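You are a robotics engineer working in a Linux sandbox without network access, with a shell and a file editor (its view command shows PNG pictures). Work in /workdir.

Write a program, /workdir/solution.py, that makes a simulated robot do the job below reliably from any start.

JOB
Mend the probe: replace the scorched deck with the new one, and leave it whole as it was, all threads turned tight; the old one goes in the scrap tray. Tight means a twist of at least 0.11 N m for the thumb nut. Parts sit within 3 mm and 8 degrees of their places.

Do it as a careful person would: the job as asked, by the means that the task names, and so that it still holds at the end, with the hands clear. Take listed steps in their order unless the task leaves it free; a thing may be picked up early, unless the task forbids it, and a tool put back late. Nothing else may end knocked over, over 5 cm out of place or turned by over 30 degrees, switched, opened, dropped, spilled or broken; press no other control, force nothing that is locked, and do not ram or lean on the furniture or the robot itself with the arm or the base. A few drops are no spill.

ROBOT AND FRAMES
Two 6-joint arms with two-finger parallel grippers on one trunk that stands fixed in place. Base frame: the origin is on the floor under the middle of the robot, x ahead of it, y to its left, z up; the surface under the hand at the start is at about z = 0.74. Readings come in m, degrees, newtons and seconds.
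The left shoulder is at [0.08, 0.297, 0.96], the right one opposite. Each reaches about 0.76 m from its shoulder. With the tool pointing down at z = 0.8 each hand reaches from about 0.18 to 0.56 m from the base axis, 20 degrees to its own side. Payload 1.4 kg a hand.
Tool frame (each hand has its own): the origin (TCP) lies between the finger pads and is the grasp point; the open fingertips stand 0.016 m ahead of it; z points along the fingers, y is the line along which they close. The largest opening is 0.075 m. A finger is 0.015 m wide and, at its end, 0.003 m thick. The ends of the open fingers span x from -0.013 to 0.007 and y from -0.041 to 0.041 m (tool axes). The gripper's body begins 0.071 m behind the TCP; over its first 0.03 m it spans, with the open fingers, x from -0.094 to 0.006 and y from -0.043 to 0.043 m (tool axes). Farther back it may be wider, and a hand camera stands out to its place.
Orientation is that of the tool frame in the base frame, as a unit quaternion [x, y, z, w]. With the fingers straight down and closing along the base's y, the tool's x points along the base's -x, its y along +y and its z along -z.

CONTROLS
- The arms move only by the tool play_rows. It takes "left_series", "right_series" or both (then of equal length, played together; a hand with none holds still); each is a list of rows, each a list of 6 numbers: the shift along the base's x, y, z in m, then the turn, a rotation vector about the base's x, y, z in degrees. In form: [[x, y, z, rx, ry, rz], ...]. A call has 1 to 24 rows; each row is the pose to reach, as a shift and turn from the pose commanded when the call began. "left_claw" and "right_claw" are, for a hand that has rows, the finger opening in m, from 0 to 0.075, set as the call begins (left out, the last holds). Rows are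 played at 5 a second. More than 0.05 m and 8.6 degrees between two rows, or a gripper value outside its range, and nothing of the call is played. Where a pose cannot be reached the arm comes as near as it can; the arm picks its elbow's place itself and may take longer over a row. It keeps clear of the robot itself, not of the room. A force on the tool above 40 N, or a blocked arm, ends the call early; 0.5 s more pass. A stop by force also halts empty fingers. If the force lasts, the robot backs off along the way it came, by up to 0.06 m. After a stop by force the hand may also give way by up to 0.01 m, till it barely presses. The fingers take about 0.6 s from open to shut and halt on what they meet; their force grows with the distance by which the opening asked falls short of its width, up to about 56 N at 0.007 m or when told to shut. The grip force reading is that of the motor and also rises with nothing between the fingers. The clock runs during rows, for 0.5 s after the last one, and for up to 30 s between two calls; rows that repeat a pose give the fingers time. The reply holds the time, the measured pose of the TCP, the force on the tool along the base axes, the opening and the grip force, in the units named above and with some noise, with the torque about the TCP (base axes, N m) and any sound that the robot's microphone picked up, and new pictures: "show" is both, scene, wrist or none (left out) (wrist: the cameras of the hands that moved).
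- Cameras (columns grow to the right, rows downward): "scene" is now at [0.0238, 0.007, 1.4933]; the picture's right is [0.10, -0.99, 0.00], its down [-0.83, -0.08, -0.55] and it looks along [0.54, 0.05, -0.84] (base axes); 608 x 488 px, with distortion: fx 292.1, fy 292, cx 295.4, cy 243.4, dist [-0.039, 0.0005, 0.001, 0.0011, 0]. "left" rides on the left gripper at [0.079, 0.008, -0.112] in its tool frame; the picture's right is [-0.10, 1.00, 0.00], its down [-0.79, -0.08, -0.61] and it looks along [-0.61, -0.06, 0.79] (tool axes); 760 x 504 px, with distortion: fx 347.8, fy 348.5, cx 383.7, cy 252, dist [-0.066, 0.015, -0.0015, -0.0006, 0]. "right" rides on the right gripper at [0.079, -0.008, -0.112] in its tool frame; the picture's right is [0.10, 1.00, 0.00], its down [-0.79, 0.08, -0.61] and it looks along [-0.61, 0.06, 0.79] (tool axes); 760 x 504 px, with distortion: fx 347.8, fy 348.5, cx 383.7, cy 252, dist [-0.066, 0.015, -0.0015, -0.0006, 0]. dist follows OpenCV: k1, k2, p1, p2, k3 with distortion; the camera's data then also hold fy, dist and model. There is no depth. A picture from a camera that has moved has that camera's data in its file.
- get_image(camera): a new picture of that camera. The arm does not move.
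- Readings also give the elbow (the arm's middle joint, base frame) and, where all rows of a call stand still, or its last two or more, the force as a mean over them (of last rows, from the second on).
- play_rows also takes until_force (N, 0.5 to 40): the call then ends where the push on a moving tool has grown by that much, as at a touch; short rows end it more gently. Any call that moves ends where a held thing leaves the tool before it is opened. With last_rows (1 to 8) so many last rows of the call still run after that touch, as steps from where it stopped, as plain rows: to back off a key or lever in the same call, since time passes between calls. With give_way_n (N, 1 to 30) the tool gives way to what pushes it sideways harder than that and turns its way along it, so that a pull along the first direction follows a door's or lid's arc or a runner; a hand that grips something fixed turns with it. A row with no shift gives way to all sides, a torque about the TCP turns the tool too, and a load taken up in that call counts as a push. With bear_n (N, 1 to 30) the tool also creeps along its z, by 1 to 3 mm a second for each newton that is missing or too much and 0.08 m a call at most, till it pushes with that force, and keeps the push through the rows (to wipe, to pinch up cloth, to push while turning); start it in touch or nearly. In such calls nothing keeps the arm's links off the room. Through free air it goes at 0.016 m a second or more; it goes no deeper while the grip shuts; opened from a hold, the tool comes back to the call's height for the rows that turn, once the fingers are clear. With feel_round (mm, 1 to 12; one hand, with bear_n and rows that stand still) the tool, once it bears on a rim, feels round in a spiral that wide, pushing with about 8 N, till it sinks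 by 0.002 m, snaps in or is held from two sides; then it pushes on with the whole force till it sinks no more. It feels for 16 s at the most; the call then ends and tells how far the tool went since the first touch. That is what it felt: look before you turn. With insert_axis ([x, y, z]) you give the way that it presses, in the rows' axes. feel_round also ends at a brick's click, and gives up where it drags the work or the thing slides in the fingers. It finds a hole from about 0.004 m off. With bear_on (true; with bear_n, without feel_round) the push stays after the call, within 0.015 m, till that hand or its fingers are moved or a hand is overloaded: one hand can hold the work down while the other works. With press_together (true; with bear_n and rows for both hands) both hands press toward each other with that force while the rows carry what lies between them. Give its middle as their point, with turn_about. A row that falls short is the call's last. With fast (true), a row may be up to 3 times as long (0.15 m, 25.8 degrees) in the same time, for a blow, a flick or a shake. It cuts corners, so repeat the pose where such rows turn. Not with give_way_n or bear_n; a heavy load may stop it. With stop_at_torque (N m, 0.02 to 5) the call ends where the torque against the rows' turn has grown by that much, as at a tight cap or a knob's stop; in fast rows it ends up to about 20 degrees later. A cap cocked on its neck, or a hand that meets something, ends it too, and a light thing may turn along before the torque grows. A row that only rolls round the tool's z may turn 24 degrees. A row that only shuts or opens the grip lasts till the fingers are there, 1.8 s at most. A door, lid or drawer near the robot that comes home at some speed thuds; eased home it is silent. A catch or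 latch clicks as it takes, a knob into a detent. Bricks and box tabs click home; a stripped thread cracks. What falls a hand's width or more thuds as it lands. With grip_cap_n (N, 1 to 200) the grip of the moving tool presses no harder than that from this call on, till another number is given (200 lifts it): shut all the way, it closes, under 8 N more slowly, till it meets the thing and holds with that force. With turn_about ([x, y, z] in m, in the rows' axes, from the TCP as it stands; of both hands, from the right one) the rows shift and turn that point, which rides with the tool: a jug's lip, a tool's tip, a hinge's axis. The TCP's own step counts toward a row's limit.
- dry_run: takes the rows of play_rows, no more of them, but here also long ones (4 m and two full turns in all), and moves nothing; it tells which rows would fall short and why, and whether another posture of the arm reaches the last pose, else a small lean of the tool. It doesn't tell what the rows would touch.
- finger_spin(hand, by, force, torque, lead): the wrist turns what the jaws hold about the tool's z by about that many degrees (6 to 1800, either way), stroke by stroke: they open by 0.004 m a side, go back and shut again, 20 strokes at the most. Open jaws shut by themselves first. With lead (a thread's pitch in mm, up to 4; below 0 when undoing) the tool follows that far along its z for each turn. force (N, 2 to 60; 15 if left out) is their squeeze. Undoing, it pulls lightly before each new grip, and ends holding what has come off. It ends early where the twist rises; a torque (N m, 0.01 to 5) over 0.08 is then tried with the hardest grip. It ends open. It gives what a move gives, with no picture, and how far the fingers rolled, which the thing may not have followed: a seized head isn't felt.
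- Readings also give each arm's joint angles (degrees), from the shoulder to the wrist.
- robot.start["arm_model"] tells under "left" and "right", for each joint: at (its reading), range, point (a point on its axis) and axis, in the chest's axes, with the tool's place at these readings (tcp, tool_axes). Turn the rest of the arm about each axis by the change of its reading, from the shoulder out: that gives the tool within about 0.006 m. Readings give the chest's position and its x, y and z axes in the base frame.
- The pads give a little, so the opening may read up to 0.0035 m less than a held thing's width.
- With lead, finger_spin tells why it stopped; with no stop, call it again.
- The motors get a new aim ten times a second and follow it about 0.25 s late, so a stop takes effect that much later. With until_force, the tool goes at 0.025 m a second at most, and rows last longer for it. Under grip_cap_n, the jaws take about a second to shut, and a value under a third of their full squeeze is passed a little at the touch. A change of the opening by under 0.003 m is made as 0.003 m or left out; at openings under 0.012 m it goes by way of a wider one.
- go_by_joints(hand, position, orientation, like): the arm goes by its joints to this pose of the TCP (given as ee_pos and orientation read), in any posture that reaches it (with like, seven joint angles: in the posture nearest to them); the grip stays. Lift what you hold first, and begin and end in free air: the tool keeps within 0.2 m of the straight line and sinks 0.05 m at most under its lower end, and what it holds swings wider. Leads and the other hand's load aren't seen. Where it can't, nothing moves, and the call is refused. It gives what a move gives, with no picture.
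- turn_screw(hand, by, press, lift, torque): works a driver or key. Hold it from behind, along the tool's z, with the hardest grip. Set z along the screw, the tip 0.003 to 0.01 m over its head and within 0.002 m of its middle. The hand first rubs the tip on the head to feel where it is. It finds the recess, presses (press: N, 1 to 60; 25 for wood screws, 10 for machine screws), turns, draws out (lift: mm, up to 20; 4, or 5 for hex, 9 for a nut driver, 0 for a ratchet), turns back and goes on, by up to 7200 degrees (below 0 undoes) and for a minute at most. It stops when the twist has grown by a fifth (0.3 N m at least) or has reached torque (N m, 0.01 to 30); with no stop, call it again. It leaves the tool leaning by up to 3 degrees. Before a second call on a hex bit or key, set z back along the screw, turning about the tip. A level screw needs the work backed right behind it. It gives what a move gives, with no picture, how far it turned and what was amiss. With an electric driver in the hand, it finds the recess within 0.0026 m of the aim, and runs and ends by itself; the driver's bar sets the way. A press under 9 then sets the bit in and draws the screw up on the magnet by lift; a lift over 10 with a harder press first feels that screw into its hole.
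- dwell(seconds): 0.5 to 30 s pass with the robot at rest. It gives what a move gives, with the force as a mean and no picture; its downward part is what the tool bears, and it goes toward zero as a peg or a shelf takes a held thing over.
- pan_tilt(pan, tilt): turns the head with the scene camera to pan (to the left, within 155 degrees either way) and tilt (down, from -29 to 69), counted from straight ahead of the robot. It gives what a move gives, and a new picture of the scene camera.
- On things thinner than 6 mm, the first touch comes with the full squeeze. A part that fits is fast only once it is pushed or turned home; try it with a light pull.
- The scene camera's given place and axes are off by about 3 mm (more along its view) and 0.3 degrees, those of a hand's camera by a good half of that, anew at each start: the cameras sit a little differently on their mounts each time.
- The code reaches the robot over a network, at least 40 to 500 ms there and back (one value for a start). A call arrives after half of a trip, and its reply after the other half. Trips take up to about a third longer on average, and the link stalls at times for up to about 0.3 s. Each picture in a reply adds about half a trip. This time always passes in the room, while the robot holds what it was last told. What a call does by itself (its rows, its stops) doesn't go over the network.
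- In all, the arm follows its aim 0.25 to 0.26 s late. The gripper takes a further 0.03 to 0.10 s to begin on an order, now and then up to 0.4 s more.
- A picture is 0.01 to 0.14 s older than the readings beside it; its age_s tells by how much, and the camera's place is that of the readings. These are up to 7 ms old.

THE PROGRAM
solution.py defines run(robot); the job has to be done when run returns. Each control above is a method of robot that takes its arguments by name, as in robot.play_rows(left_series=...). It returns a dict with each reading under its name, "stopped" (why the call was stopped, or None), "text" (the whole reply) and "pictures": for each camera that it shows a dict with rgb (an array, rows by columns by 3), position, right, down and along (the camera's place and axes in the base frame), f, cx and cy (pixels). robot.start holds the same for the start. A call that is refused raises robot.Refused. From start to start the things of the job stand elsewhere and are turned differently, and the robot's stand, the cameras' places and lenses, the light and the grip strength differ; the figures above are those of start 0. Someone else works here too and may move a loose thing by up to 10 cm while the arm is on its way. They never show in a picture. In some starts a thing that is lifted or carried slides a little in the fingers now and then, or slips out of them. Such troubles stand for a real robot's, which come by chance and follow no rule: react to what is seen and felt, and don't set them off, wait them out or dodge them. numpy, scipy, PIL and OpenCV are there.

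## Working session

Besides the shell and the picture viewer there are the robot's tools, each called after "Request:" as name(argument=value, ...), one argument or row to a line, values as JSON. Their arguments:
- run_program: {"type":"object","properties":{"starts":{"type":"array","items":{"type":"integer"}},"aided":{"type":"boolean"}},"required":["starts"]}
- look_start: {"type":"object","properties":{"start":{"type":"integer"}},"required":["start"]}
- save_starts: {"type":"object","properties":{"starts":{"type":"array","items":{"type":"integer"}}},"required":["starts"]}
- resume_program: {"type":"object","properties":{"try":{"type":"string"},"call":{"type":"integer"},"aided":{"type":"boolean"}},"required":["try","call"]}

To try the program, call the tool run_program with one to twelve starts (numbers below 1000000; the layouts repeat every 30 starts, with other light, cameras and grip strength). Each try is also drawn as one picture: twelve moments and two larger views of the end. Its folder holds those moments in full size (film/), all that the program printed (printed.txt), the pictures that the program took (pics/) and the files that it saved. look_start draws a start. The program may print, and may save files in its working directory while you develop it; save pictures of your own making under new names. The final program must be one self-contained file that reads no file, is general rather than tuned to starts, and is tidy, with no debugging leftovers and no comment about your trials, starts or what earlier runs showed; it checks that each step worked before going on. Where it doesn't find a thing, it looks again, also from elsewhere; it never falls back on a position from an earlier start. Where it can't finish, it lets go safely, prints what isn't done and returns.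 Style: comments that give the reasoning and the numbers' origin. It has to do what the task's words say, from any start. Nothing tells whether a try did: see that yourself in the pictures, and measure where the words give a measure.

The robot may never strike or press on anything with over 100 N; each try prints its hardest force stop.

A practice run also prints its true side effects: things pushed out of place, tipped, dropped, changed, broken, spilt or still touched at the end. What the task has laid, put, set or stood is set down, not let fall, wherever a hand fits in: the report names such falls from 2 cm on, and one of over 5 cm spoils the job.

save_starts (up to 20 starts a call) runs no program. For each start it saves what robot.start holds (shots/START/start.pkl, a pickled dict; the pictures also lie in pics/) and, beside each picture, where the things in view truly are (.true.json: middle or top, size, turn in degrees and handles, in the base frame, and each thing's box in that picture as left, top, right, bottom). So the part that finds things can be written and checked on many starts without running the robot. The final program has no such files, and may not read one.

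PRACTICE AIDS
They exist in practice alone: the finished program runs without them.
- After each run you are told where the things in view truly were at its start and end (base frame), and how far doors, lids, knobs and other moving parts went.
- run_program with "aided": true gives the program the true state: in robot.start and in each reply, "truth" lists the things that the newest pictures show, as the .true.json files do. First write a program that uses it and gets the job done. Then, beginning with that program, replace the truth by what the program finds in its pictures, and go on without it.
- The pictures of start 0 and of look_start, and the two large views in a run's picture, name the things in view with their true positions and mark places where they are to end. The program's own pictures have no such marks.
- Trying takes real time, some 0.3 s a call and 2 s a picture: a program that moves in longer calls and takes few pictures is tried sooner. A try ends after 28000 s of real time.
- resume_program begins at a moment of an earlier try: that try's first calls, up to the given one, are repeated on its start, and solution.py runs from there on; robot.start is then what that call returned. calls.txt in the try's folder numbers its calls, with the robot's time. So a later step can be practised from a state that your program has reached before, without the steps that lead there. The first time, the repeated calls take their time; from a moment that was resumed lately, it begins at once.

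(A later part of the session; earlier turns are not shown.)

View /workdir/pics/a.png

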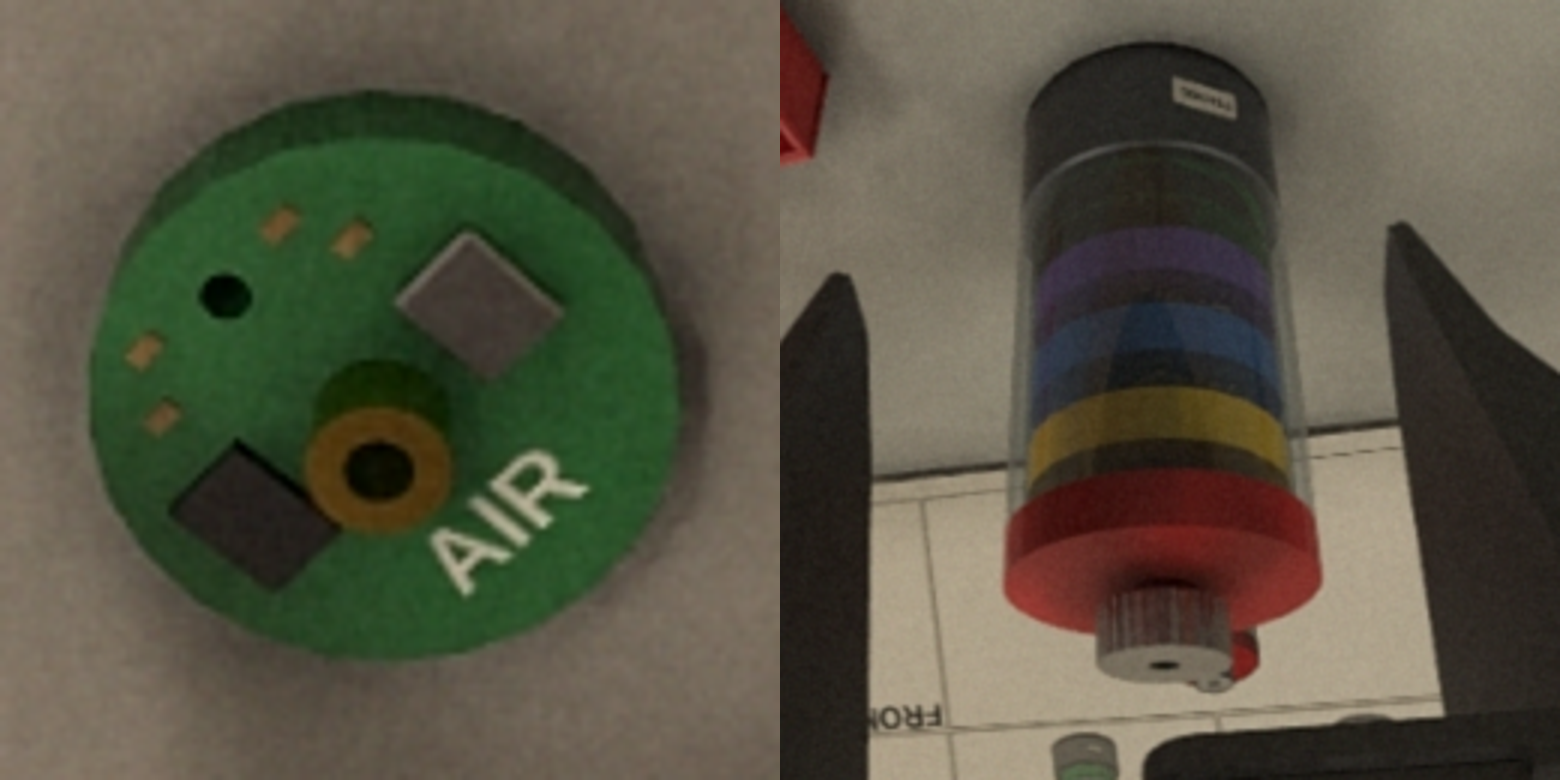

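```bash
mkdir -p /workdir/dev; cd /workdir; cat > dev/rec.py <<'E'
import pickle, numpy as np
class Rec:
    """development wrapper: logs every call and reply"""
    def __init__(s, robot):
        s._r=robot; s.start=robot.start; s.Refused=robot.Refused; s.log=[]; s._add('start',{},robot.start)
    def _add(s,n,kw,r):
        d={k:v for k,v in r.items() if k!='pictures'}
        d['pictures']={c:{a:b for a,b in p.items()} for c,p in r.get('pictures',{}).items()}
        with open('log.pkl','ab') as f: pickle.dump((n,kw,d),f)
    def __getattr__(s,n):
        f=getattr(s._r,n)
        def g(**kw):
            r=f(**kw); s._add(n,kw,r); return r
        return g
def load(path):
    L=[]
    with open(path+'/log.pkl','rb') as f:
        while True:
            try: L.append(pickle.load(f))
            except EOFError: break
    return L
E
cat > solution.py <<'E'
import sys; sys.path.insert(0,'/workdir/dev')
import numpy as np
from rec import Rec
from scipy.spatial.transform import Rotation as Ro
def run(robot):
    robot=Rec(robot)
    def mv(d,w=(0,0,0),n=1,hold=0):
        rows=[[float(x*(i+1)/n) for x in list(d)+list(w)] for i in range(n)]
        return robot.play_rows(left_series=rows+[rows[-1]]*hold)
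    robot.dwell(seconds=2)
    mv([0.08,0.03,-0.12],n=8,hold=3)
    robot.dwell(seconds=1);robot.dwell(seconds=3);robot.dwell(seconds=10)
    for ax in range(3):
        for sg,k in ((1,12),(-1,24),(1,12)):
            for i in range(k):
                d=np.zeros(3);d[ax]=sg*0.001; mv(d,hold=1)
    for ax in range(3):
        for sg,k in ((1,6),(-1,12),(1,6)):
            for i in range(k):
                d=np.zeros(3);d[ax]=sg*0.5; mv([0,0,0],d,hold=1)
    print(robot.dwell(seconds=2)['text'])
E
```

```text
(no output)
```

Request:
run_program(
  starts=[0,1],
)

```text
start 0: the program ran to its end; ended at 240 s after 222 calls; force stops 0; side effects: none; picture: runs/005_start0/film.png
truly, at the start (base frame, m): probe base middle [0.528, 0.15, 0.802], turned -118.0 degrees; new deck middle [0.526, -0.16, 0.749], turned 144.0 degrees; camera deck middle [0.528, 0.15, 0.797], turned -118.0 degrees; compass deck middle [0.528, 0.15, 0.815], turned -118.0 degrees; radio deck middle [0.528, 0.15, 0.833], turned -118.0 degrees; probe shell middle [0.528, 0.15, 0.806], turned -118.0 degrees; probe lid middle [0.528, 0.15, 0.847], turned -118.0 degrees; thumb nut middle [0.528, 0.15, 0.859], turned -118.0 degrees; scorched deck middle [0.528, 0.15, 0.779], turned -118.0 degrees; scrap tray top [0.446, 0.022, 0.744], turned 11.0 degrees; scrap tray middle [0.446, 0.022, 0.752], turned 11.0 degrees; main spar middle [0.64, 0.397, 0.759], turned 0.0 degrees; rear spar middle [0.64, 0.433, 0.758], turned 0.0 degrees; servo rib middle [0.568, 0.494, 0.761], turned -90.0 degrees; spar rest middle [0.64, 0.415, 0.747], turned 0.0 degrees
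truly, at the end (base frame, m): probe base middle [0.528, 0.15, 0.802], turned -118.0 degrees; new deck middle [0.526, -0.16, 0.749], turned 144.0 degrees; camera deck middle [0.528, 0.15, 0.797], turned -118.0 degrees; compass deck middle [0.528, 0.15, 0.815], turned -118.0 degrees; radio deck middle [0.528, 0.15, 0.833], turned -118.0 degrees; probe shell middle [0.528, 0.15, 0.806], turned -118.0 degrees; probe lid middle [0.528, 0.15, 0.847], turned -118.0 degrees; thumb nut middle [0.528, 0.15, 0.859], turned -118.0 degrees; scorched deck middle [0.528, 0.15, 0.779], turned -118.0 degrees; scrap tray top [0.446, 0.022, 0.744], turned 11.0 degrees; main spar middle [0.64, 0.397, 0.759], turned 0.0 degrees; scrap tray middle [0.446, 0.022, 0.752], turned 11.0 degrees; rear spar middle [0.64, 0.433, 0.758], turned 0.0 degrees; servo rib middle [0.568, 0.494, 0.761], turned -90.0 degrees; spar rest middle [0.64, 0.415, 0.747], turned 0.0 degrees; wing rib middle [0.567, 0.547, 0.76], turned -90.0 degrees
time_s: 240.3
left_ee_pos: [0.3834, 0.2828, 0.8691]
left_orientation: [0.006, 1.0, -0.009, 0.007]
left_force: [-0.4, 0.2, 0.2]
left_mean force: [-0.68, 0.11, -0.09]
left_ft_torque: [-0.02, 0.0, -0.03]
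left_opening: 0.0749
left_grasp_force: 0.1
left_joint angles: [2.3, 24.4, 0.0, 100.4, 54.4, 89.0, 1.6]
left_elbow: [0.189, 0.295, 1.2003]
right_ee_pos: [0.2712, -0.0259, 0.9896]
right_orientation: [-0.001, 1.0, 0.009, -0.001]
right_force: [0.0, -0.4, 0.2]
right_mean force: [-0.01, 0.15, 0.05]
right_ft_torque: [0.0, 0.01, -0.02]
right_opening: 0.0749
right_grasp_force: 0.0
right_joint angles: [46.7, 22.5, 0.0, 75.4, 81.5, 89.2, 46.6]
right_elbow: [0.1431, -0.2121, 1.2041]
chest position: [-0.0001, -0.0001, 0.96]
chest axes: [[1.0, 0.0, 0.0], [0.0, 1.0, 0.0], [0.0, 0.0, 1.0]]
head pan, tilt: [5.7, 56.8]

start 1: the program ran to its end; ended at 234 s after 222 calls; force stops 0; side effects: none; picture: runs/005_start1/film.png
truly, at the start (base frame, m): probe base middle [0.52, 0.193, 0.802], turned -100.0 degrees; new deck middle [0.492, 0.113, 0.749], turned 103.0 degrees; camera deck middle [0.52, 0.193, 0.797], turned -100.0 degrees; compass deck middle [0.52, 0.193, 0.815], turned -100.0 degrees; radio deck middle [0.52, 0.193, 0.833], turned -100.0 degrees; probe shell middle [0.52, 0.193, 0.806], turned -100.0 degrees; probe lid middle [0.52, 0.193, 0.847], turned -100.0 degrees; thumb nut middle [0.52, 0.193, 0.859], turned -100.0 degrees; scorched deck middle [0.52, 0.193, 0.779], turned -100.0 degrees; scrap tray top [0.55, -0.04, 0.744], turned -90.0 degrees; main spar middle [0.54, 0.447, 0.759], turned 0.0 degrees; scrap tray middle [0.55, -0.04, 0.752], turned -90.0 degrees; rear spar middle [0.54, 0.483, 0.758], turned 0.0 degrees; spar rest middle [0.54, 0.465, 0.747], turned 0.0 degrees; servo rib middle [0.468, 0.544, 0.761], turned -90.0 degrees
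truly, at the end (base frame, m): probe base middle [0.52, 0.193, 0.802], turned -100.0 degrees; new deck middle [0.492, 0.113, 0.749], turned 103.0 degrees; camera deck middle [0.52, 0.193, 0.797], turned -100.0 degrees; compass deck middle [0.52, 0.193, 0.815], turned -100.0 degrees; radio deck middle [0.52, 0.193, 0.833], turned -100.0 degrees; probe shell middle [0.52, 0.193, 0.806], turned -100.0 degrees; probe lid middle [0.52, 0.193, 0.847], turned -100.0 degrees; thumb nut middle [0.52, 0.193, 0.859], turned -100.0 degrees; scorched deck middle [0.52, 0.193, 0.779], turned -100.0 degrees; scrap tray top [0.55, -0.04, 0.744], turned -90.0 degrees; main spar middle [0.54, 0.447, 0.759], turned 0.0 degrees; rear spar middle [0.54, 0.483, 0.758], turned 0.0 degrees; spar rest middle [0.54, 0.465, 0.747], turned 0.0 degrees; servo rib middle [0.468, 0.544, 0.761], turned -90.0 degrees; wing rib middle [0.467, 0.597, 0.76], turned -90.0 degrees; rib holder middle [0.472, 0.605, 0.748], turned -90.0 degrees
time_s: 234.4
left_ee_pos: [0.3881, 0.2691, 0.8717]
left_orientation: [0.005, 1.0, -0.008, -0.004]
left_force: [-1.2, 0.4, -0.6]
left_mean force: [-0.77, 0.16, 0.14]
left_ft_torque: [0.02, 0.0, -0.01]
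left_opening: 0.075
left_grasp_force: 0.0
left_joint angles: [4.4, 26.5, 0.0, 96.9, 57.0, 89.1, 3.8]
left_elbow: [0.197, 0.289, 1.1958]
right_ee_pos: [0.2726, -0.0375, 1.0119]
right_orientation: [-0.002, 1.0, 0.0, 0.007]
right_force: [-0.2, -0.6, 0.4]
right_mean force: [-0.08, -0.09, -0.05]
right_ft_torque: [0.01, 0.03, 0.01]
right_opening: 0.075
right_grasp_force: 0.0
right_joint angles: [45.9, 21.6, 0.0, 71.4, 86.5, 90.6, 45.7]
right_elbow: [0.141, -0.216, 1.2062]
chest position: [-0.0, 0.0001, 0.96]
chest axes: [[1.0, 0.0, 0.0], [0.0, 1.0, 0.0], [0.0, 0.0, 1.0]]
head pan, tilt: [3.6, 55.1]
```

```bash
cd /workdir; python3 -c "import matplotlib; print(matplotlib.__version__)"; python3 -c "import numba"; cat > dev/plot.py <<'E'
import numpy as np, cv2
COL=[(200,0,0),(0,150,0),(0,0,220),(200,120,0),(150,0,150),(0,150,150),(90,90,90)]
def panel(series,title='',w=760,h=260,dots=False):
    im=np.full((h,w,3),255,np.uint8)
    S=[(np.arange(len(s)),np.asarray(s,float)) if not isinstance(s,tuple) else (np.asarray(s[0],float),np.asarray(s[1],float)) for s in series]
    x0=min(s[0].min() for s in S);x1=max(s[0].max() for s in S)+1e-9;y0=min(np.nanmin(s[1]) for s in S);y1=max(np.nanmax(s[1]) for s in S)+1e-9
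    for k in range(6):
        y=y0+(y1-y0)*k/5;Y=int(h-15-(h-35)*k/5);cv2.line(im,(50,Y),(w-5,Y),(225,225,225));cv2.putText(im,'%.3g'%y,(0,Y+4),0,0.38,(0,0,0))
        x=x0+(x1-x0)*k/5;X=int(50+(w-60)*k/5);cv2.line(im,(X,20),(X,h-15),(225,225,225));cv2.putText(im,'%.3g'%x,(X-15,h-3),0,0.38,(0,0,0))
    for i,(x,y) in enumerate(S):
        ok=np.isfinite(y)
        P=np.c_[50+(x-x0)/(x1-x0)*(w-60),h-15-(y-y0)/(y1-y0)*(h-35)][ok].round().astype(np.int32)
        if dots:
            for p in P: cv2.circle(im,tuple(map(int,p)),2,COL[i%7],-1)
        else: cv2.polylines(im,[P],False,COL[i%7],1,cv2.LINE_AA)
    cv2.putText(im,title,(55,13),0,0.45,(0,0,0));return im
def save(ps,cols=2,path='/workdir/pics/a.png'):
    while len(ps)%cols: ps.append(np.full_like(ps[0],255))
    cv2.imwrite(path,np.vstack([np.hstack(ps[i:i+cols]) for i in range(0,len(ps),cols)])[...,::-1])
E
cat > dev/kin.py <<'E'
import numpy as np
from scipy.spatial.transform import Rotation as Ro
def rot(v): return Ro.from_rotvec(v).as_matrix()
def vec(R): return Ro.from_matrix(R).as_rotvec()
J6=[0,1,3,4,5,6]
class Kin:
    def __init__(s,start,h):
        m=start['arm_model'][h]; s.h=h
        s.q0=np.radians(np.array(m['at'])[J6]); s.pt=np.array(m['point'])[J6]+[0,0,.96]; a=np.array(m['axis'])[J6]; s.ax=a/np.linalg.norm(a,axis=1)[:,None]
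        s.p0=np.array(m['tcp'])+[0,0,.96]; s.R0=Ro.from_matrix(np.array(m['tool_axes']).T).as_matrix(); s.rng=np.radians(np.array(m['range'])[J6])
    def fk(s,q):
        R=np.eye(3);t=np.zeros(3);A=[];P=[]
        for i in range(6):
            A.append(R@s.ax[i]);P.append(R@s.pt[i]+t)
            Q=rot(s.ax[i]*(q[i]-s.q0[i])); t=t+R@(s.pt[i]-Q@s.pt[i]); R=R@Q
        p=R@s.p0+t;A=np.array(A);P=np.array(P)
        return p,R@s.R0,np.vstack([np.cross(A,p-P).T,A.T])
    def ik(s,p,R,q):
        q=np.array(q,float)
        for _ in range(30):
            p1,R1,J=s.fk(q);e=np.r_[p-p1,vec(R@R1.T)]
            if np.abs(e).max()<1e-7:break
            d=np.linalg.solve(J.T@J+1e-6*np.eye(6),J.T@e);q+=d*min(1,0.4/np.abs(d).max())
        return q
    def read(s,r):
        return np.radians(np.array(r[s.h+'_joint angles'])[J6])
    def pose(s,r): return np.array(r[s.h+'_ee_pos']),Ro.from_quat(r[s.h+'_orientation']).as_matrix()
E
python3 - <<'E'
import sys;sys.path.insert(0,'dev')
from rec import *;from kin import *;from plot import *
np.set_printoptions(precision=4,suppress=True,linewidth=160)
L=load('runs/005_start0');K=Kin(L[0][2],'left')
p,R=K.pose(L[0][2]);q=K.read(L[0][2]);C=[];M=[];QC=[];QM=[];F=[];E=[]
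for n,kw,r in L:
    if 'left_series' in kw:
        d=np.array(kw['left_series'][-1]);p=p+d[:3];R=rot(np.radians(d[3:]))@R
    q=K.ik(p,R,q);QC.append(np.degrees(q));C.append(p);pm,Rm=K.pose(r);M.append(pm);QM.append(np.degrees(K.ik(pm,Rm,q)));F.append(r['left_force'])
    E.append(K.fk(K.read(r))[0]-pm)
C,M,QC,QM,F,E=map(np.array,(C,M,QC,QM,F,E));print(np.abs(E).max(0));print(M[:7]-C[:7],F[:7])
ps=[panel([(C[3:,i]-C[3,i])*1e3,(M[3:,i]-C[3,i])*1e3,F[3:,i]],'xyz'[i]) for i in range(3)]
ps+=[panel([QC[3:,i],QM[3:,i]],'j%d'%i) for i in range(6)]
save(ps)
E
```

```text
[0.0008 0.0005 0.0006]
[[ 0.      0.      0.    ]
 [-0.0001  0.0002  0.    ]
 [-0.0052 -0.0012  0.0017]
 [-0.005  -0.0011  0.0018]
 [-0.0047 -0.0011  0.0018]
 [-0.0041 -0.001   0.002 ]
 [-0.0047 -0.0009  0.0013]] [[-0.2  0.7  0.4]
 [-0.2 -0.4  0.1]
 [-2.3  0.3  0.6]
 [-1.6 -0.8  0.6]
 [-2.6  0.1 -0.7]
 [-1.7 -0.1 -0.2]
 [-3.   0.1  0.1]]Traceback (most recent call last):
  File "<string>", line 1, in <module>
    import matplotlib; print(matplotlib.__version__)
    ^^^^^^^^^^^^^^^^^
ModuleNotFoundError: No module named 'matplotlib'
Traceback (most recent call last):
  File "<string>", line 1, in <module>
    import numba
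ModuleNotFoundError: No module named 'numba'
```

View /workdir/pics/a.png

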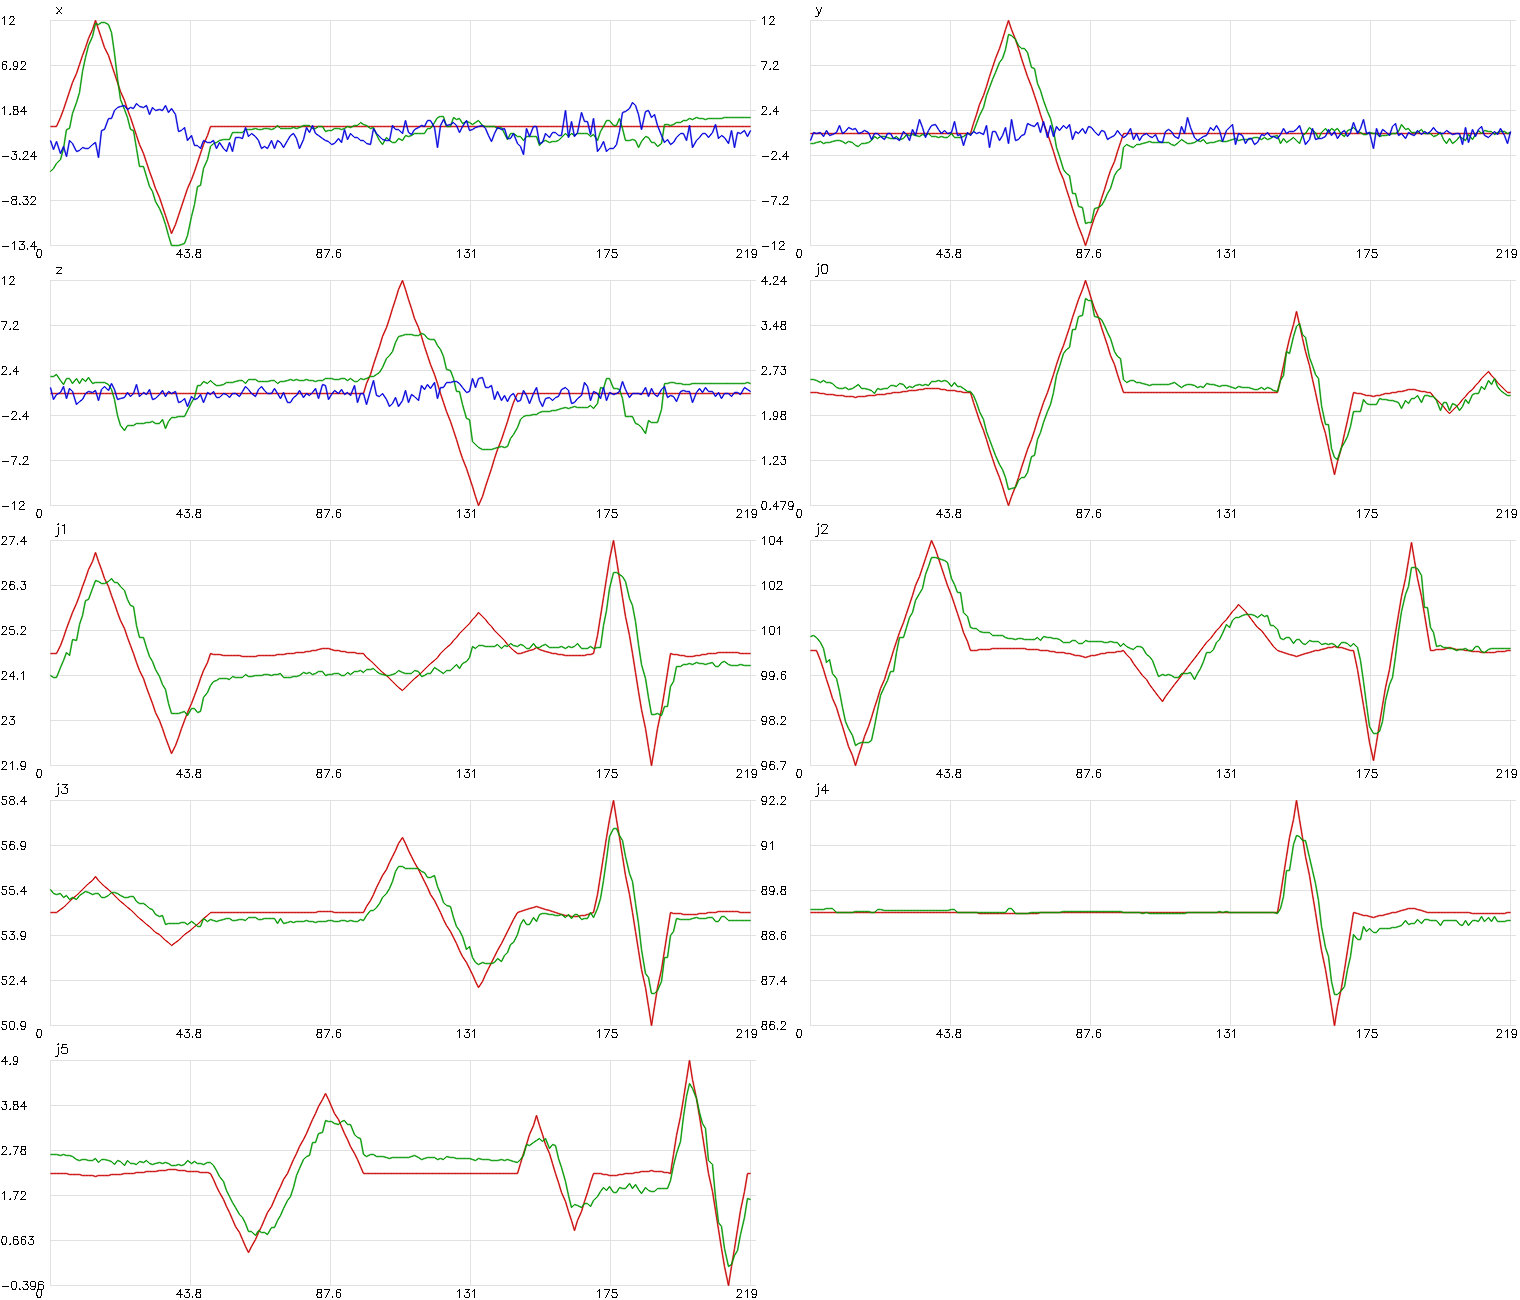

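```bash
cd /workdir; python3 - <<'E'
import sys;sys.path.insert(0,'dev')
from rec import *;from kin import *;from plot import *
np.set_printoptions(precision=3,suppress=True,linewidth=160)
for run in ('runs/005_start0','runs/005_start1'):
  L=load(run);K=Kin(L[0][2],'left')
  p,R=K.pose(L[0][2]);q=K.read(L[0][2]);T=[];E=[];D=[];last=q
  for n,kw,r in L:
    if 'left_series' in kw:
        d=np.array(kw['left_series'][-1]);p=p+d[:3];R=rot(np.radians(d[3:]))@R
    q=K.ik(p,R,q);pm,Rm=K.pose(r);qm=K.ik(pm,Rm,q);J=K.fk(qm)[2]
    T.append(J.T@np.r_[r.get('left_mean force',r['left_force']),r['left_ft_torque']]);E.append(q-qm);D.append(qm-last);last=qm
  T,E,D=map(np.array,(T,E,D))
  for j in range(6):
    a=np.polyfit(E[:,j],T[:,j],1);up=D[:,j]>np.radians(.15);dn=D[:,j]<-np.radians(.15)
    print(j,a,np.degrees([np.median(E[up,j]),np.std(E[up,j]),np.median(E[dn,j]),np.std(E[dn,j])]))
print(K.pt,K.ax)
E
cat > dev/arm.py <<'E'
import numpy as np
from kin import *
DOWN=np.diag([-1.,1,-1])
def orient(yaw,pitch=0,roll=0):
    return rot([0,0,np.radians(yaw)])@rot([0,-np.radians(pitch),0])@rot([np.radians(roll),0,0])@DOWN
PLAY=np.radians([.25,.8,.6,.8,.75,.55])
class Arm(Kin):
    def __init__(s,robot,h):
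        Kin.__init__(s,robot.start,h); s.robot=robot; s.lag=np.zeros(6); s.q=None; s.take(robot.start)
    def take(s,r):
        s.r=r; s.p,s.R=s.pose(r); s.q=s.ik(s.p,s.R,s.read(r))
    def ok(s,p,R,margin=3):
        q=s.ik(p,R,s.q); m=np.radians(margin)
        return np.linalg.norm(s.fk(q)[0]-p)<1e-4 and (q>s.rng[:,0]+m).all() and (q<s.rng[:,1]-m).all() and q[2]>np.radians(15)
    def go(s,p,R=None,step=.025,hold=1,**kw):
        R=s.R if R is None else R; p=np.array(p,float)
        w=vec(R@s.R.T); n=int(max(np.linalg.norm(p-s.p)/step,np.linalg.norm(w)/np.radians(6)))+1
        if n>21:
            s.go(s.p+(p-s.p)*.5,rot(w*.5)@s.R,step,0); return s.go(p,R,step,hold,**kw)
        q=s.q;lag=s.lag.copy();pc,Rc,_=s.fk(s.q+lag);rows=[]
        for i in range(1,n+1):
            q1=s.ik(s.p+(p-s.p)*i/n,rot(w*i/n)@s.R,q);dq=q1-q;q=q1
            k=np.clip(np.abs(dq)*n/np.radians(.08),0,1); lag=lag+(np.sign(dq)*PLAY-lag)*k
            p1,R1,_=s.fk(q+lag); rows.append([*map(float,p1-pc),*map(float,np.degrees(vec(R1@Rc.T)))])
        if 'claw' in kw: kw[s.h+'_claw']=kw.pop('claw')
        r=s.robot.play_rows(**{s.h+'_series':rows+[rows[-1]]*hold},**kw)
        s.take(r); s.lag=np.clip(q+lag-s.q,-PLAY,PLAY); s.err=p-s.p
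        return r
    def settle(s,p,R=None,tol=.0004,tries=4,**kw):
        R=s.R if R is None else R
        for i in range(tries):
            r=s.go(p,R,**kw)
            if np.linalg.norm(s.err)<tol: break
        return r
E
cat > solution.py <<'E'
import sys; sys.path.insert(0,'/workdir/dev')
import numpy as np
from rec import Rec
from arm import *
def run(robot):
    robot=Rec(robot)
    T={t['name']:t for t in robot.start['truth'] if 'centre' in t}
    P=np.array(T['probe base']['centre'])
    L=Arm(robot,'left');Rr=Arm(robot,'right')
    Rr.go([.3,-.3,1.0],orient(0))
    for c in (0.075,0.058,0.05,0.024,0.0):
        Rr.go(Rr.p,claw=c,hold=5,show='wrist'); L.go(L.p,claw=c,hold=5,show='wrist')
    L.go(L.p,claw=0.075,hold=4)
    rng=np.random.default_rng(0);k=0
    while k<30:
        yaw=rng.uniform(-90,50);R=orient(yaw,rng.uniform(-10,20),rng.uniform(-5,5))
        p=np.r_[P[:2],0]+rot([0,0,np.radians(yaw)])@[rng.uniform(-.04,.03),rng.uniform(-.015,.015),rng.uniform(.905,.96)]
        if not L.ok(p,R,6): continue
        k+=1;e=[]
        for i in range(3): L.go(p,R);e.append(np.round(L.err*1e3,1))
        print(k,e)
        robot.get_image(camera='left')
E
```

```text
0 [-10.106   0.009] [ 0.225  0.114 -0.213  0.126]
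1 [6.562 0.054] [ 0.653  0.165 -1.032  0.123]
2 [-49.453   0.06 ] [ 0.47   0.233 -0.637  0.274]
3 [19.005  0.138] [ 0.526  0.27  -0.603  0.369]
4 [ 0.302 -0.008] [ 0.57   0.186 -0.663  0.123]
5 [-2.761  0.001] [ 0.532  0.177 -0.405  0.156]
0 [-13.891  -0.007] [ 0.208  0.117 -0.253  0.101]
1 [5.681 0.028] [ 0.77   0.129 -0.812  0.154]
2 [-43.352  -0.085] [ 0.351  0.283 -0.769  0.156]
3 [15.236  0.058] [ 0.78   0.372 -0.664  0.29 ]
4 [ 2.992 -0.008] [ 0.617  0.203 -0.608  0.289]
5 [-3.544  0.002] [ 0.483  0.128 -0.484  0.123]
[[0.06  0.3   0.919]
 [0.08  0.296 0.96 ]
 [0.109 0.29  1.222]
 [0.356 0.24  1.23 ]
 [0.393 0.233 1.155]
 [0.354 0.24  1.121]] [[ 0.     0.    -1.   ]
 [ 0.198  0.98   0.   ]
 [ 0.198  0.98   0.   ]
 [ 0.198  0.98   0.   ]
 [ 0.98  -0.198 -0.018]
 [ 0.021  0.013  1.   ]]
```

Request:
run_program(
  starts=[26,28],
  aided=true,
)

```text
start 26: the program ran to its end; ended at 173 s after 133 calls; force stops 0; side effects: none; picture: runs/006_start26/film.png
truly, at the start (base frame, m): probe base middle [0.373, 0.215, 0.802], turned -48.0 degrees; new deck middle [0.322, 0.053, 0.749], turned -10.0 degrees; camera deck middle [0.373, 0.215, 0.797], turned -48.0 degrees; compass deck middle [0.373, 0.215, 0.815], turned -48.0 degrees; radio deck middle [0.373, 0.215, 0.833], turned -48.0 degrees; probe shell middle [0.373, 0.215, 0.806], turned -48.0 degrees; probe lid middle [0.373, 0.215, 0.847], turned -48.0 degrees; thumb nut middle [0.373, 0.215, 0.859], turned -48.0 degrees; scorched deck middle [0.373, 0.215, 0.779], turned -48.0 degrees; scrap tray top [0.55, 0.01, 0.744], turned -90.0 degrees; scrap tray middle [0.55, 0.01, 0.752], turned -90.0 degrees; main spar middle [0.54, 0.497, 0.759], turned 0.0 degrees; rear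 spar middle [0.54, 0.533, 0.758], turned 0.0 degrees; spar rest middle [0.54, 0.515, 0.747], turned 0.0 degrees; servo rib middle [0.468, 0.594, 0.761], turned -90.0 degrees
truly, at the end (base frame, m): probe base middle [0.373, 0.215, 0.802], turned -48.0 degrees; new deck middle [0.322, 0.053, 0.749], turned -10.0 degrees; camera deck middle [0.373, 0.215, 0.797], turned -48.0 degrees; compass deck middle [0.373, 0.215, 0.815], turned -48.0 degrees; radio deck middle [0.373, 0.215, 0.833], turned -48.0 degrees; probe shell middle [0.373, 0.215, 0.806], turned -48.0 degrees; probe lid middle [0.373, 0.215, 0.847], turned -48.0 degrees; thumb nut middle [0.373, 0.215, 0.859], turned -48.0 degrees; scorched deck middle [0.373, 0.215, 0.779], turned -48.0 degrees; scrap tray top [0.55, 0.01, 0.744], turned -90.0 degrees; main spar middle [0.54, 0.497, 0.759], turned 0.0 degrees; scrap tray middle [0.55, 0.01, 0.752], turned -90.0 degrees; leaflet middle [0.737, 0.247, 0.873], turned -87.0 degrees; rear spar middle [0.54, 0.533, 0.758], turned 0.0 degrees; spar rest middle [0.54, 0.515, 0.747], turned 0.0 degrees; servo rib middle [0.468, 0.594, 0.761], turned -90.0 degrees
]), array([ 1.3, -1.2,  0. ]), array([-0.7,  0.6, -0.9])]
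2 [array([ 0.3, -0.9, -0.7]), array([0.5, 1.6, 2.8]), array([ 1.5, -2.2,  1.7])]
3 [array([-2.2,  1.8, -0.6]), array([ 0.4, -1.6, -1.3]), array([-0.6,  1.2, -1. ])]
4 [array([-0.4, -0.4,  1.1]), array([ 0.1, -0.7,  0.8]), array([-2. ,  2.1,  1.4])]
5 [array([ 0.3,  0.2, -0.1]), array([ 0.7,  0.6, -0.2]), array([-2.4, -1.5,  0.6])]
6 [array([-0.9,  1.2,  1.2]), array([-1.3, -1.6, -1.7]), array([ 2.4,  0.2, -0.6])]
7 [array([-1. , -0.4,  0.8]), array([ 1.8, -0.3,  1.1]), array([-2.2,  0.1, -0.2])]
8 [array([0.2, 0.8, 0.1]), array([-1.3, -0.9, -0.6]), array([2.1, 0.7, 0.7])]
9 [array([-1.7,  0.1, -1.1]), array([ 3.1, -1.8,  1.8]), array([-1.7,  0.2,  0.3])]
10 [array([ 0.1, -0.4, -0.6]), array([-0.5,  1. , -0.6]), array([-1.6,  0.1, -0.4])]
11 [array([ 0.9,  1. , -0.9]), array([-2. , -1. ,  0.4]), array([ 0.2,  1.4, -0.1])]
12 [array([-1.9,  1.3, -0.1]), array([ 1.1, -1.1, -0.3]), array([-0.9,  1.9, -0.4])]
13 [array([ 1.4, -0.5,  1.1]), array([-1. ,  1. , -0.6]), array([ 1.2, -0.2,  0.2])]
14 [array([-0.1,  1.4, -0.3]), array([-0.8,  0. ,  0.3]), array([-0.9,  0.1,  0.5])]
15 [array([ 1.1,  0.7, -0.8]), array([ 0.3, -0.6,  0.1]), array([ 0.1, -1.1,  0.3])]
16 [array([ 0.4, -1. , -1. ]), array([-0. , -0.7,  0.2]), array([ 1.5, -0.6,  1.2])]
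17 [array([ 1.7, -0.7,  1.3]), array([-0.6, -0.6,  0.5]), array([-0.6,  1.6, -1.5])]
18 [array([0.5, 0.3, 0.8]), array([-0.4,  0.1,  0. ]), array([-0.1, -0.1, -0.6])]
19 [array([ 2.9, -0.5,  3.1]), array([-1.1, -0.3, -1.2]), array([-1.4,  1.2, -0.9])]
20 [array([ 0.3, -2.6,  1.3]), array([-1.8,  0.9, -0.1]), array([ 1.1,  0. , -0.2])]
21 [array([ 1.8, -1. ,  1.6]), array([-0.7,  0.1, -0.2]), array([-1.9,  2.6, -0.2])]
22 [array([-1.9,  2.9, -0.7]), array([-1. ,  0.5, -0.3]), array([ 0.8, -2.6,  0.8])]
23 [array([ 1.1, -1.9, -0.9]), array([ 0.8, -0. ,  0.6]), array([ 1.2, -0.1,  0.5])]
24 [array([-0.2,  0.9, -0.4]), array([-1.2,  0.7,  0.3]), array([ 0.6, -2.1,  0. ])]
25 [array([ 0.3, -1.1, -0.2]), array([-3.3,  0.9, -1.3]), array([ 0.9,  1. , -0.2])]
26 [array([-1.1, -0.6, -1.1]), array([ 1.5, -0.6,  2.8]), array([ 2.6, -1.1, -2.2])]
27 [array([0.3, 1.4, 1.3]), array([ 1.7, -2.1,  0.6]), array([-3.4,  2.6, -0.9])]
28 [array([-1.9, -0.3, -0.7]), array([-0.6, -0.6,  0.1]), array([ 2.1, -0.2,  0.8])]
29 [array([ 0.1,  2.8, -0.1]), array([-0.1, -0.8,  1.1]), array([ 1.9, -0.8,  1. ])]
30 [array([ 0.7, -3.4, -0.6]), array([ 1.1,  1.9, -0.3]), array([-0.2, -2.3,  0.6])]

start 28: the program crashed; ended at 33 s after 21 calls; force stops 0; side effects: none; picture: runs/006_start28/film.png
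truly, at the start (base frame, m): probe base middle [0.39, 0.191, 0.802], turned -32.0 degrees; new deck middle [0.441, 0.282, 0.749], turned 14.0 degrees; camera deck middle [0.39, 0.191, 0.797], turned -32.0 degrees; compass deck middle [0.39, 0.191, 0.815], turned -32.0 degrees; radio deck middle [0.39, 0.191, 0.833], turned -32.0 degrees; probe shell middle [0.39, 0.191, 0.806], turned -32.0 degrees; probe lid middle [0.39, 0.191, 0.847], turned -32.0 degrees; thumb nut middle [0.39, 0.191, 0.859], turned -32.0 degrees; scorched deck middle [0.39, 0.191, 0.779], turned -32.0 degrees; scrap tray top [0.55, 0.01, 0.744], turned -90.0 degrees; scrap tray middle [0.55, 0.01, 0.752], turned -90.0 degrees; main spar middle [0.54, 0.497, 0.759], turned 0.0 degrees; rear spar middle [0.54, 0.533, 0.758], turned 0.0 degrees; spar rest middle [0.54, 0.515, 0.747], turned 0.0 degrees; servo rib middle [0.468, 0.594, 0.761], turned -90.0 degrees; wing rib middle [0.467, 0.647, 0.76], turned -90.0 degrees
truly, at the end (base frame, m): probe base middle [0.39, 0.191, 0.802], turned -32.0 degrees; new deck middle [0.441, 0.282, 0.749], turned 14.0 degrees; camera deck middle [0.39, 0.191, 0.797], turned -32.0 degrees; compass deck middle [0.39, 0.191, 0.815], turned -32.0 degrees; radio deck middle [0.39, 0.191, 0.833], turned -32.0 degrees; probe shell middle [0.39, 0.191, 0.806], turned -32.0 degrees; probe lid middle [0.39, 0.191, 0.847], turned -32.0 degrees; thumb nut middle [0.39, 0.191, 0.859], turned -32.0 degrees; scorched deck middle [0.39, 0.191, 0.779], turned -32.0 degrees; scrap tray top [0.55, 0.01, 0.744], turned -90.0 degrees; scrap tray middle [0.55, 0.01, 0.752], turned -90.0 degrees; main spar middle [0.54, 0.497, 0.759], turned 0.0 degrees; leaflet middle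 [0.781, 0.245, 0.873], turned -92.0 degrees; spar rest middle [0.54, 0.515, 0.747], turned 0.0 degrees; rear spar middle [0.54, 0.533, 0.758], turned 0.0 degrees
1 [array([-0. ,  1.4,  1. ]), array([-0.2, -0.1, -0.7]), array([-1.3,  0.4, -0.8])]
2 [array([ 0.7, -0.9,  1.7]), array([3. , 0.2, 2.2]), array([-2.3, -1. ,  0.4])]
Traceback (most recent call last):
  File "solution.py", line 20, in run
    for i in range(3): L.go(p,R);e.append(np.round(L.err*1e3,1))
                       ~~~~^^^^^
  File "/workdir/dev/arm.py", line 26, in go
    r=s.robot.play_rows(**{s.h+'_series':rows+[rows[-1]]*hold},**kw)
  File "/workdir/dev/rec.py", line 13, in g
    r=f(**kw); s._add(n,kw,r); return r
Refused: row 1 steps farther than a row can; nothing moved
```

```bash
cd /workdir; python3 - <<'E'
import sys;sys.path.insert(0,'dev')
from rec import *;from kin import *;from plot import *
np.set_printoptions(precision=2,suppress=True,linewidth=180)
L=load('runs/006_start26');K=Kin(L[0][2],'left')
p,R=K.pose(L[0][2]);q=K.read(L[0][2]);E=[];D=[];last=q;N=[];G=[];DC=[];lq=q
for n,kw,r in L:
    if 'left_series' in kw:
        d=np.array(kw['left_series'][-1]);p=p+d[:3];R=rot(np.radians(d[3:]))@R
    pm,Rm=K.pose(r);qm=K.ik(pm,Rm,K.read(r));q=K.ik(p,R,qm)
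    if 'left_series' in kw:
        E.append(q-qm);D.append(qm-last);N.append(len(kw['left_series']));DC.append(q-lq)
    else: G.append(qm-last)
    last=qm;lq=q
E,D,G,DC=map(np.degrees,(E,D,G,DC));N=np.array(N)
ps=[]
for j in range(6):
    ps.append(panel([(np.clip(D[N>2,j],-2,2)*1.1,E[N>2,j]),(np.clip(D[N==2,j],-2,2),E[N==2,j])],'lag vs move j%d'%j,dots=True))
save(ps);print(G.std(0))
for i in range(7,25): print(N[i],DC[i],D[i],E[i])
E
```

```text
Traceback (most recent call last):
  File "<stdin>", line 9, in <module>
  File "/workdir/dev/kin.py", line 27, in pose
    def pose(s,r): return np.array(r[s.h+'_ee_pos']),Ro.from_quat(r[s.h+'_orientation']).as_matrix()
                                   ~^^^^^^^^^^^^^^^
KeyError: 'left_ee_pos'
```

View /workdir/pics/a.png

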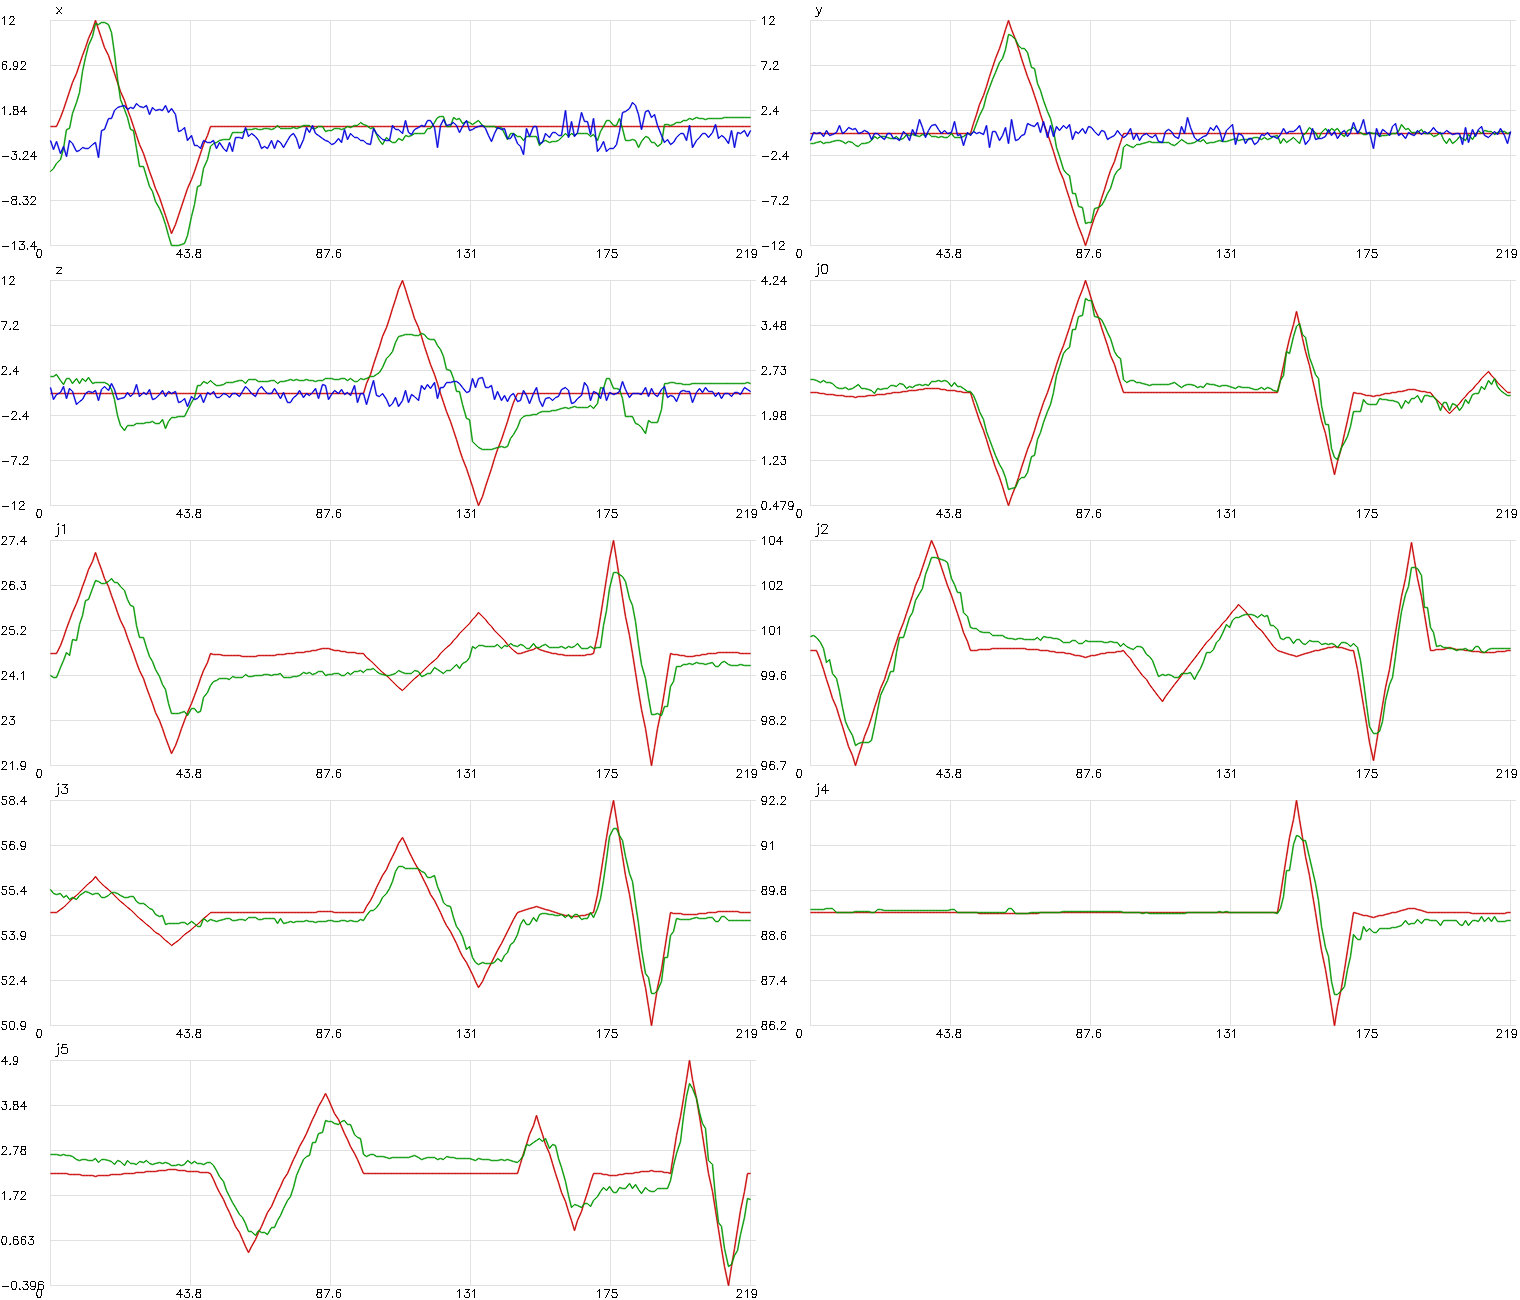

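```bash
cd /workdir; python3 - <<'E'
import sys;sys.path.insert(0,'dev')
from rec import *;from kin import *;from plot import *
np.set_printoptions(precision=2,suppress=True,linewidth=180)
L=load('runs/006_start26');K=Kin(L[0][2],'left')
print([ (r.keys(), r['text']) for n,kw,r in L if n=='get_image'][0])
p,R=K.pose(L[0][2]);q=K.read(L[0][2]);E=[];D=[];last=q;N=[];G=[];DC=[];lq=q
for n,kw,r in L:
    if n=='get_image': continue
    if 'left_series' in kw:
        d=np.array(kw['left_series'][-1]);p=p+d[:3];R=rot(np.radians(d[3:]))@R
    pm,Rm=K.pose(r);qm=K.ik(pm,Rm,K.read(r));q=K.ik(p,R,qm)
    if 'left_series' in kw:
        E.append(q-qm);D.append(qm-last);N.append(len(kw['left_series']));DC.append(q-lq)
    last=qm;lq=q
E,D,DC=map(np.degrees,(E,D,DC));N=np.array(N)
ps=[]
for j in range(6):
    ps.append(panel([(np.clip(D[N>2,j],-2,2)*1.1,E[N>2,j]),(np.clip(D[N==2,j],-2,2),E[N==2,j])],'lag vs move j%d'%j,dots=True))
save(ps)
for i in range(7,19): print(N[i],DC[i],D[i],E[i])
E
```

```text
(dict_keys(['stopped', 'text', 'taken', 'truth', 'pictures']), 'taken')
2 [-0.17 -1.6  -0.15  1.6   1.5  -1.1 ] [-0.03 -0.08 -0.17  0.6   0.42 -0.84] [ 0.08 -0.87 -0.72  0.43  0.59  0.09]
2 [ 0.02 -0.07  0.47 -1.6  -1.5   1.11] [ 0.01 -0.36  0.1  -0.64 -0.31  0.61] [ 0.09 -0.58 -0.35 -0.54 -0.6   0.59]
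5 [  2.17   5.48   5.96 -21.9    8.38  -3.53] [  1.99   4.16   4.96 -21.32   7.22  -2.59] [ 0.27  0.75  0.66 -1.12  0.57 -0.35]
2 [ 0.03  0.05  0.12 -0.27 -1.49  1.11] [ 0.18  0.1   0.7  -0.98 -0.37  0.44] [ 0.13  0.7   0.07 -0.41 -0.55  0.32]
2 [-0.5  -1.01 -1.2   1.6   1.49 -1.11] [-0.26 -0.04 -0.22  0.7   0.55 -0.42] [-0.11 -0.28 -0.91  0.49  0.39 -0.37]
8 [-2.86  4.93 -9.56 25.47 -7.2  33.11] [-2.79  4.04 -9.71 25.1  -6.52 32.22] [-0.18  0.62 -0.76  0.85 -0.29  0.53]
2 [-0.15 -1.6   1.21 -0.    1.49 -1.12] [-0.11 -0.26  0.22  0.5   0.72 -0.44] [-0.22 -0.72  0.24  0.35  0.48 -0.15]
2 [-0.04  0.62  0.31 -1.59 -1.49  1.11] [ 0.05 -0.01  0.1  -0.39 -0.68  0.63] [-0.31 -0.09  0.45 -0.85 -0.34  0.33]
15 [  3.31  -6.4    4.03  -6.16  -1.8  -75.92] [  2.71  -5.92   4.38  -6.57  -1.74 -75.35] [ 0.29 -0.57  0.1  -0.43 -0.4  -0.24]
2 [ 0.3   1.6  -1.21  1.61  1.5   1.09] [ 0.26  0.53 -0.61  0.75  0.61  0.38] [ 0.34  0.51 -0.5   0.42  0.5   0.47]
2 [ 0.04 -1.6   1.05 -1.61 -1.5  -1.09] [ 0.08 -0.18  0.22 -0.8  -0.74 -0.55] [ 0.3  -0.91  0.34 -0.39 -0.27 -0.07]
9 [  1.63  13.51 -17.38   4.97  12.34  47.03] [  1.73  11.75 -16.3    3.94  11.62  46.64] [ 0.2   0.85 -0.75  0.64  0.46  0.32]
```

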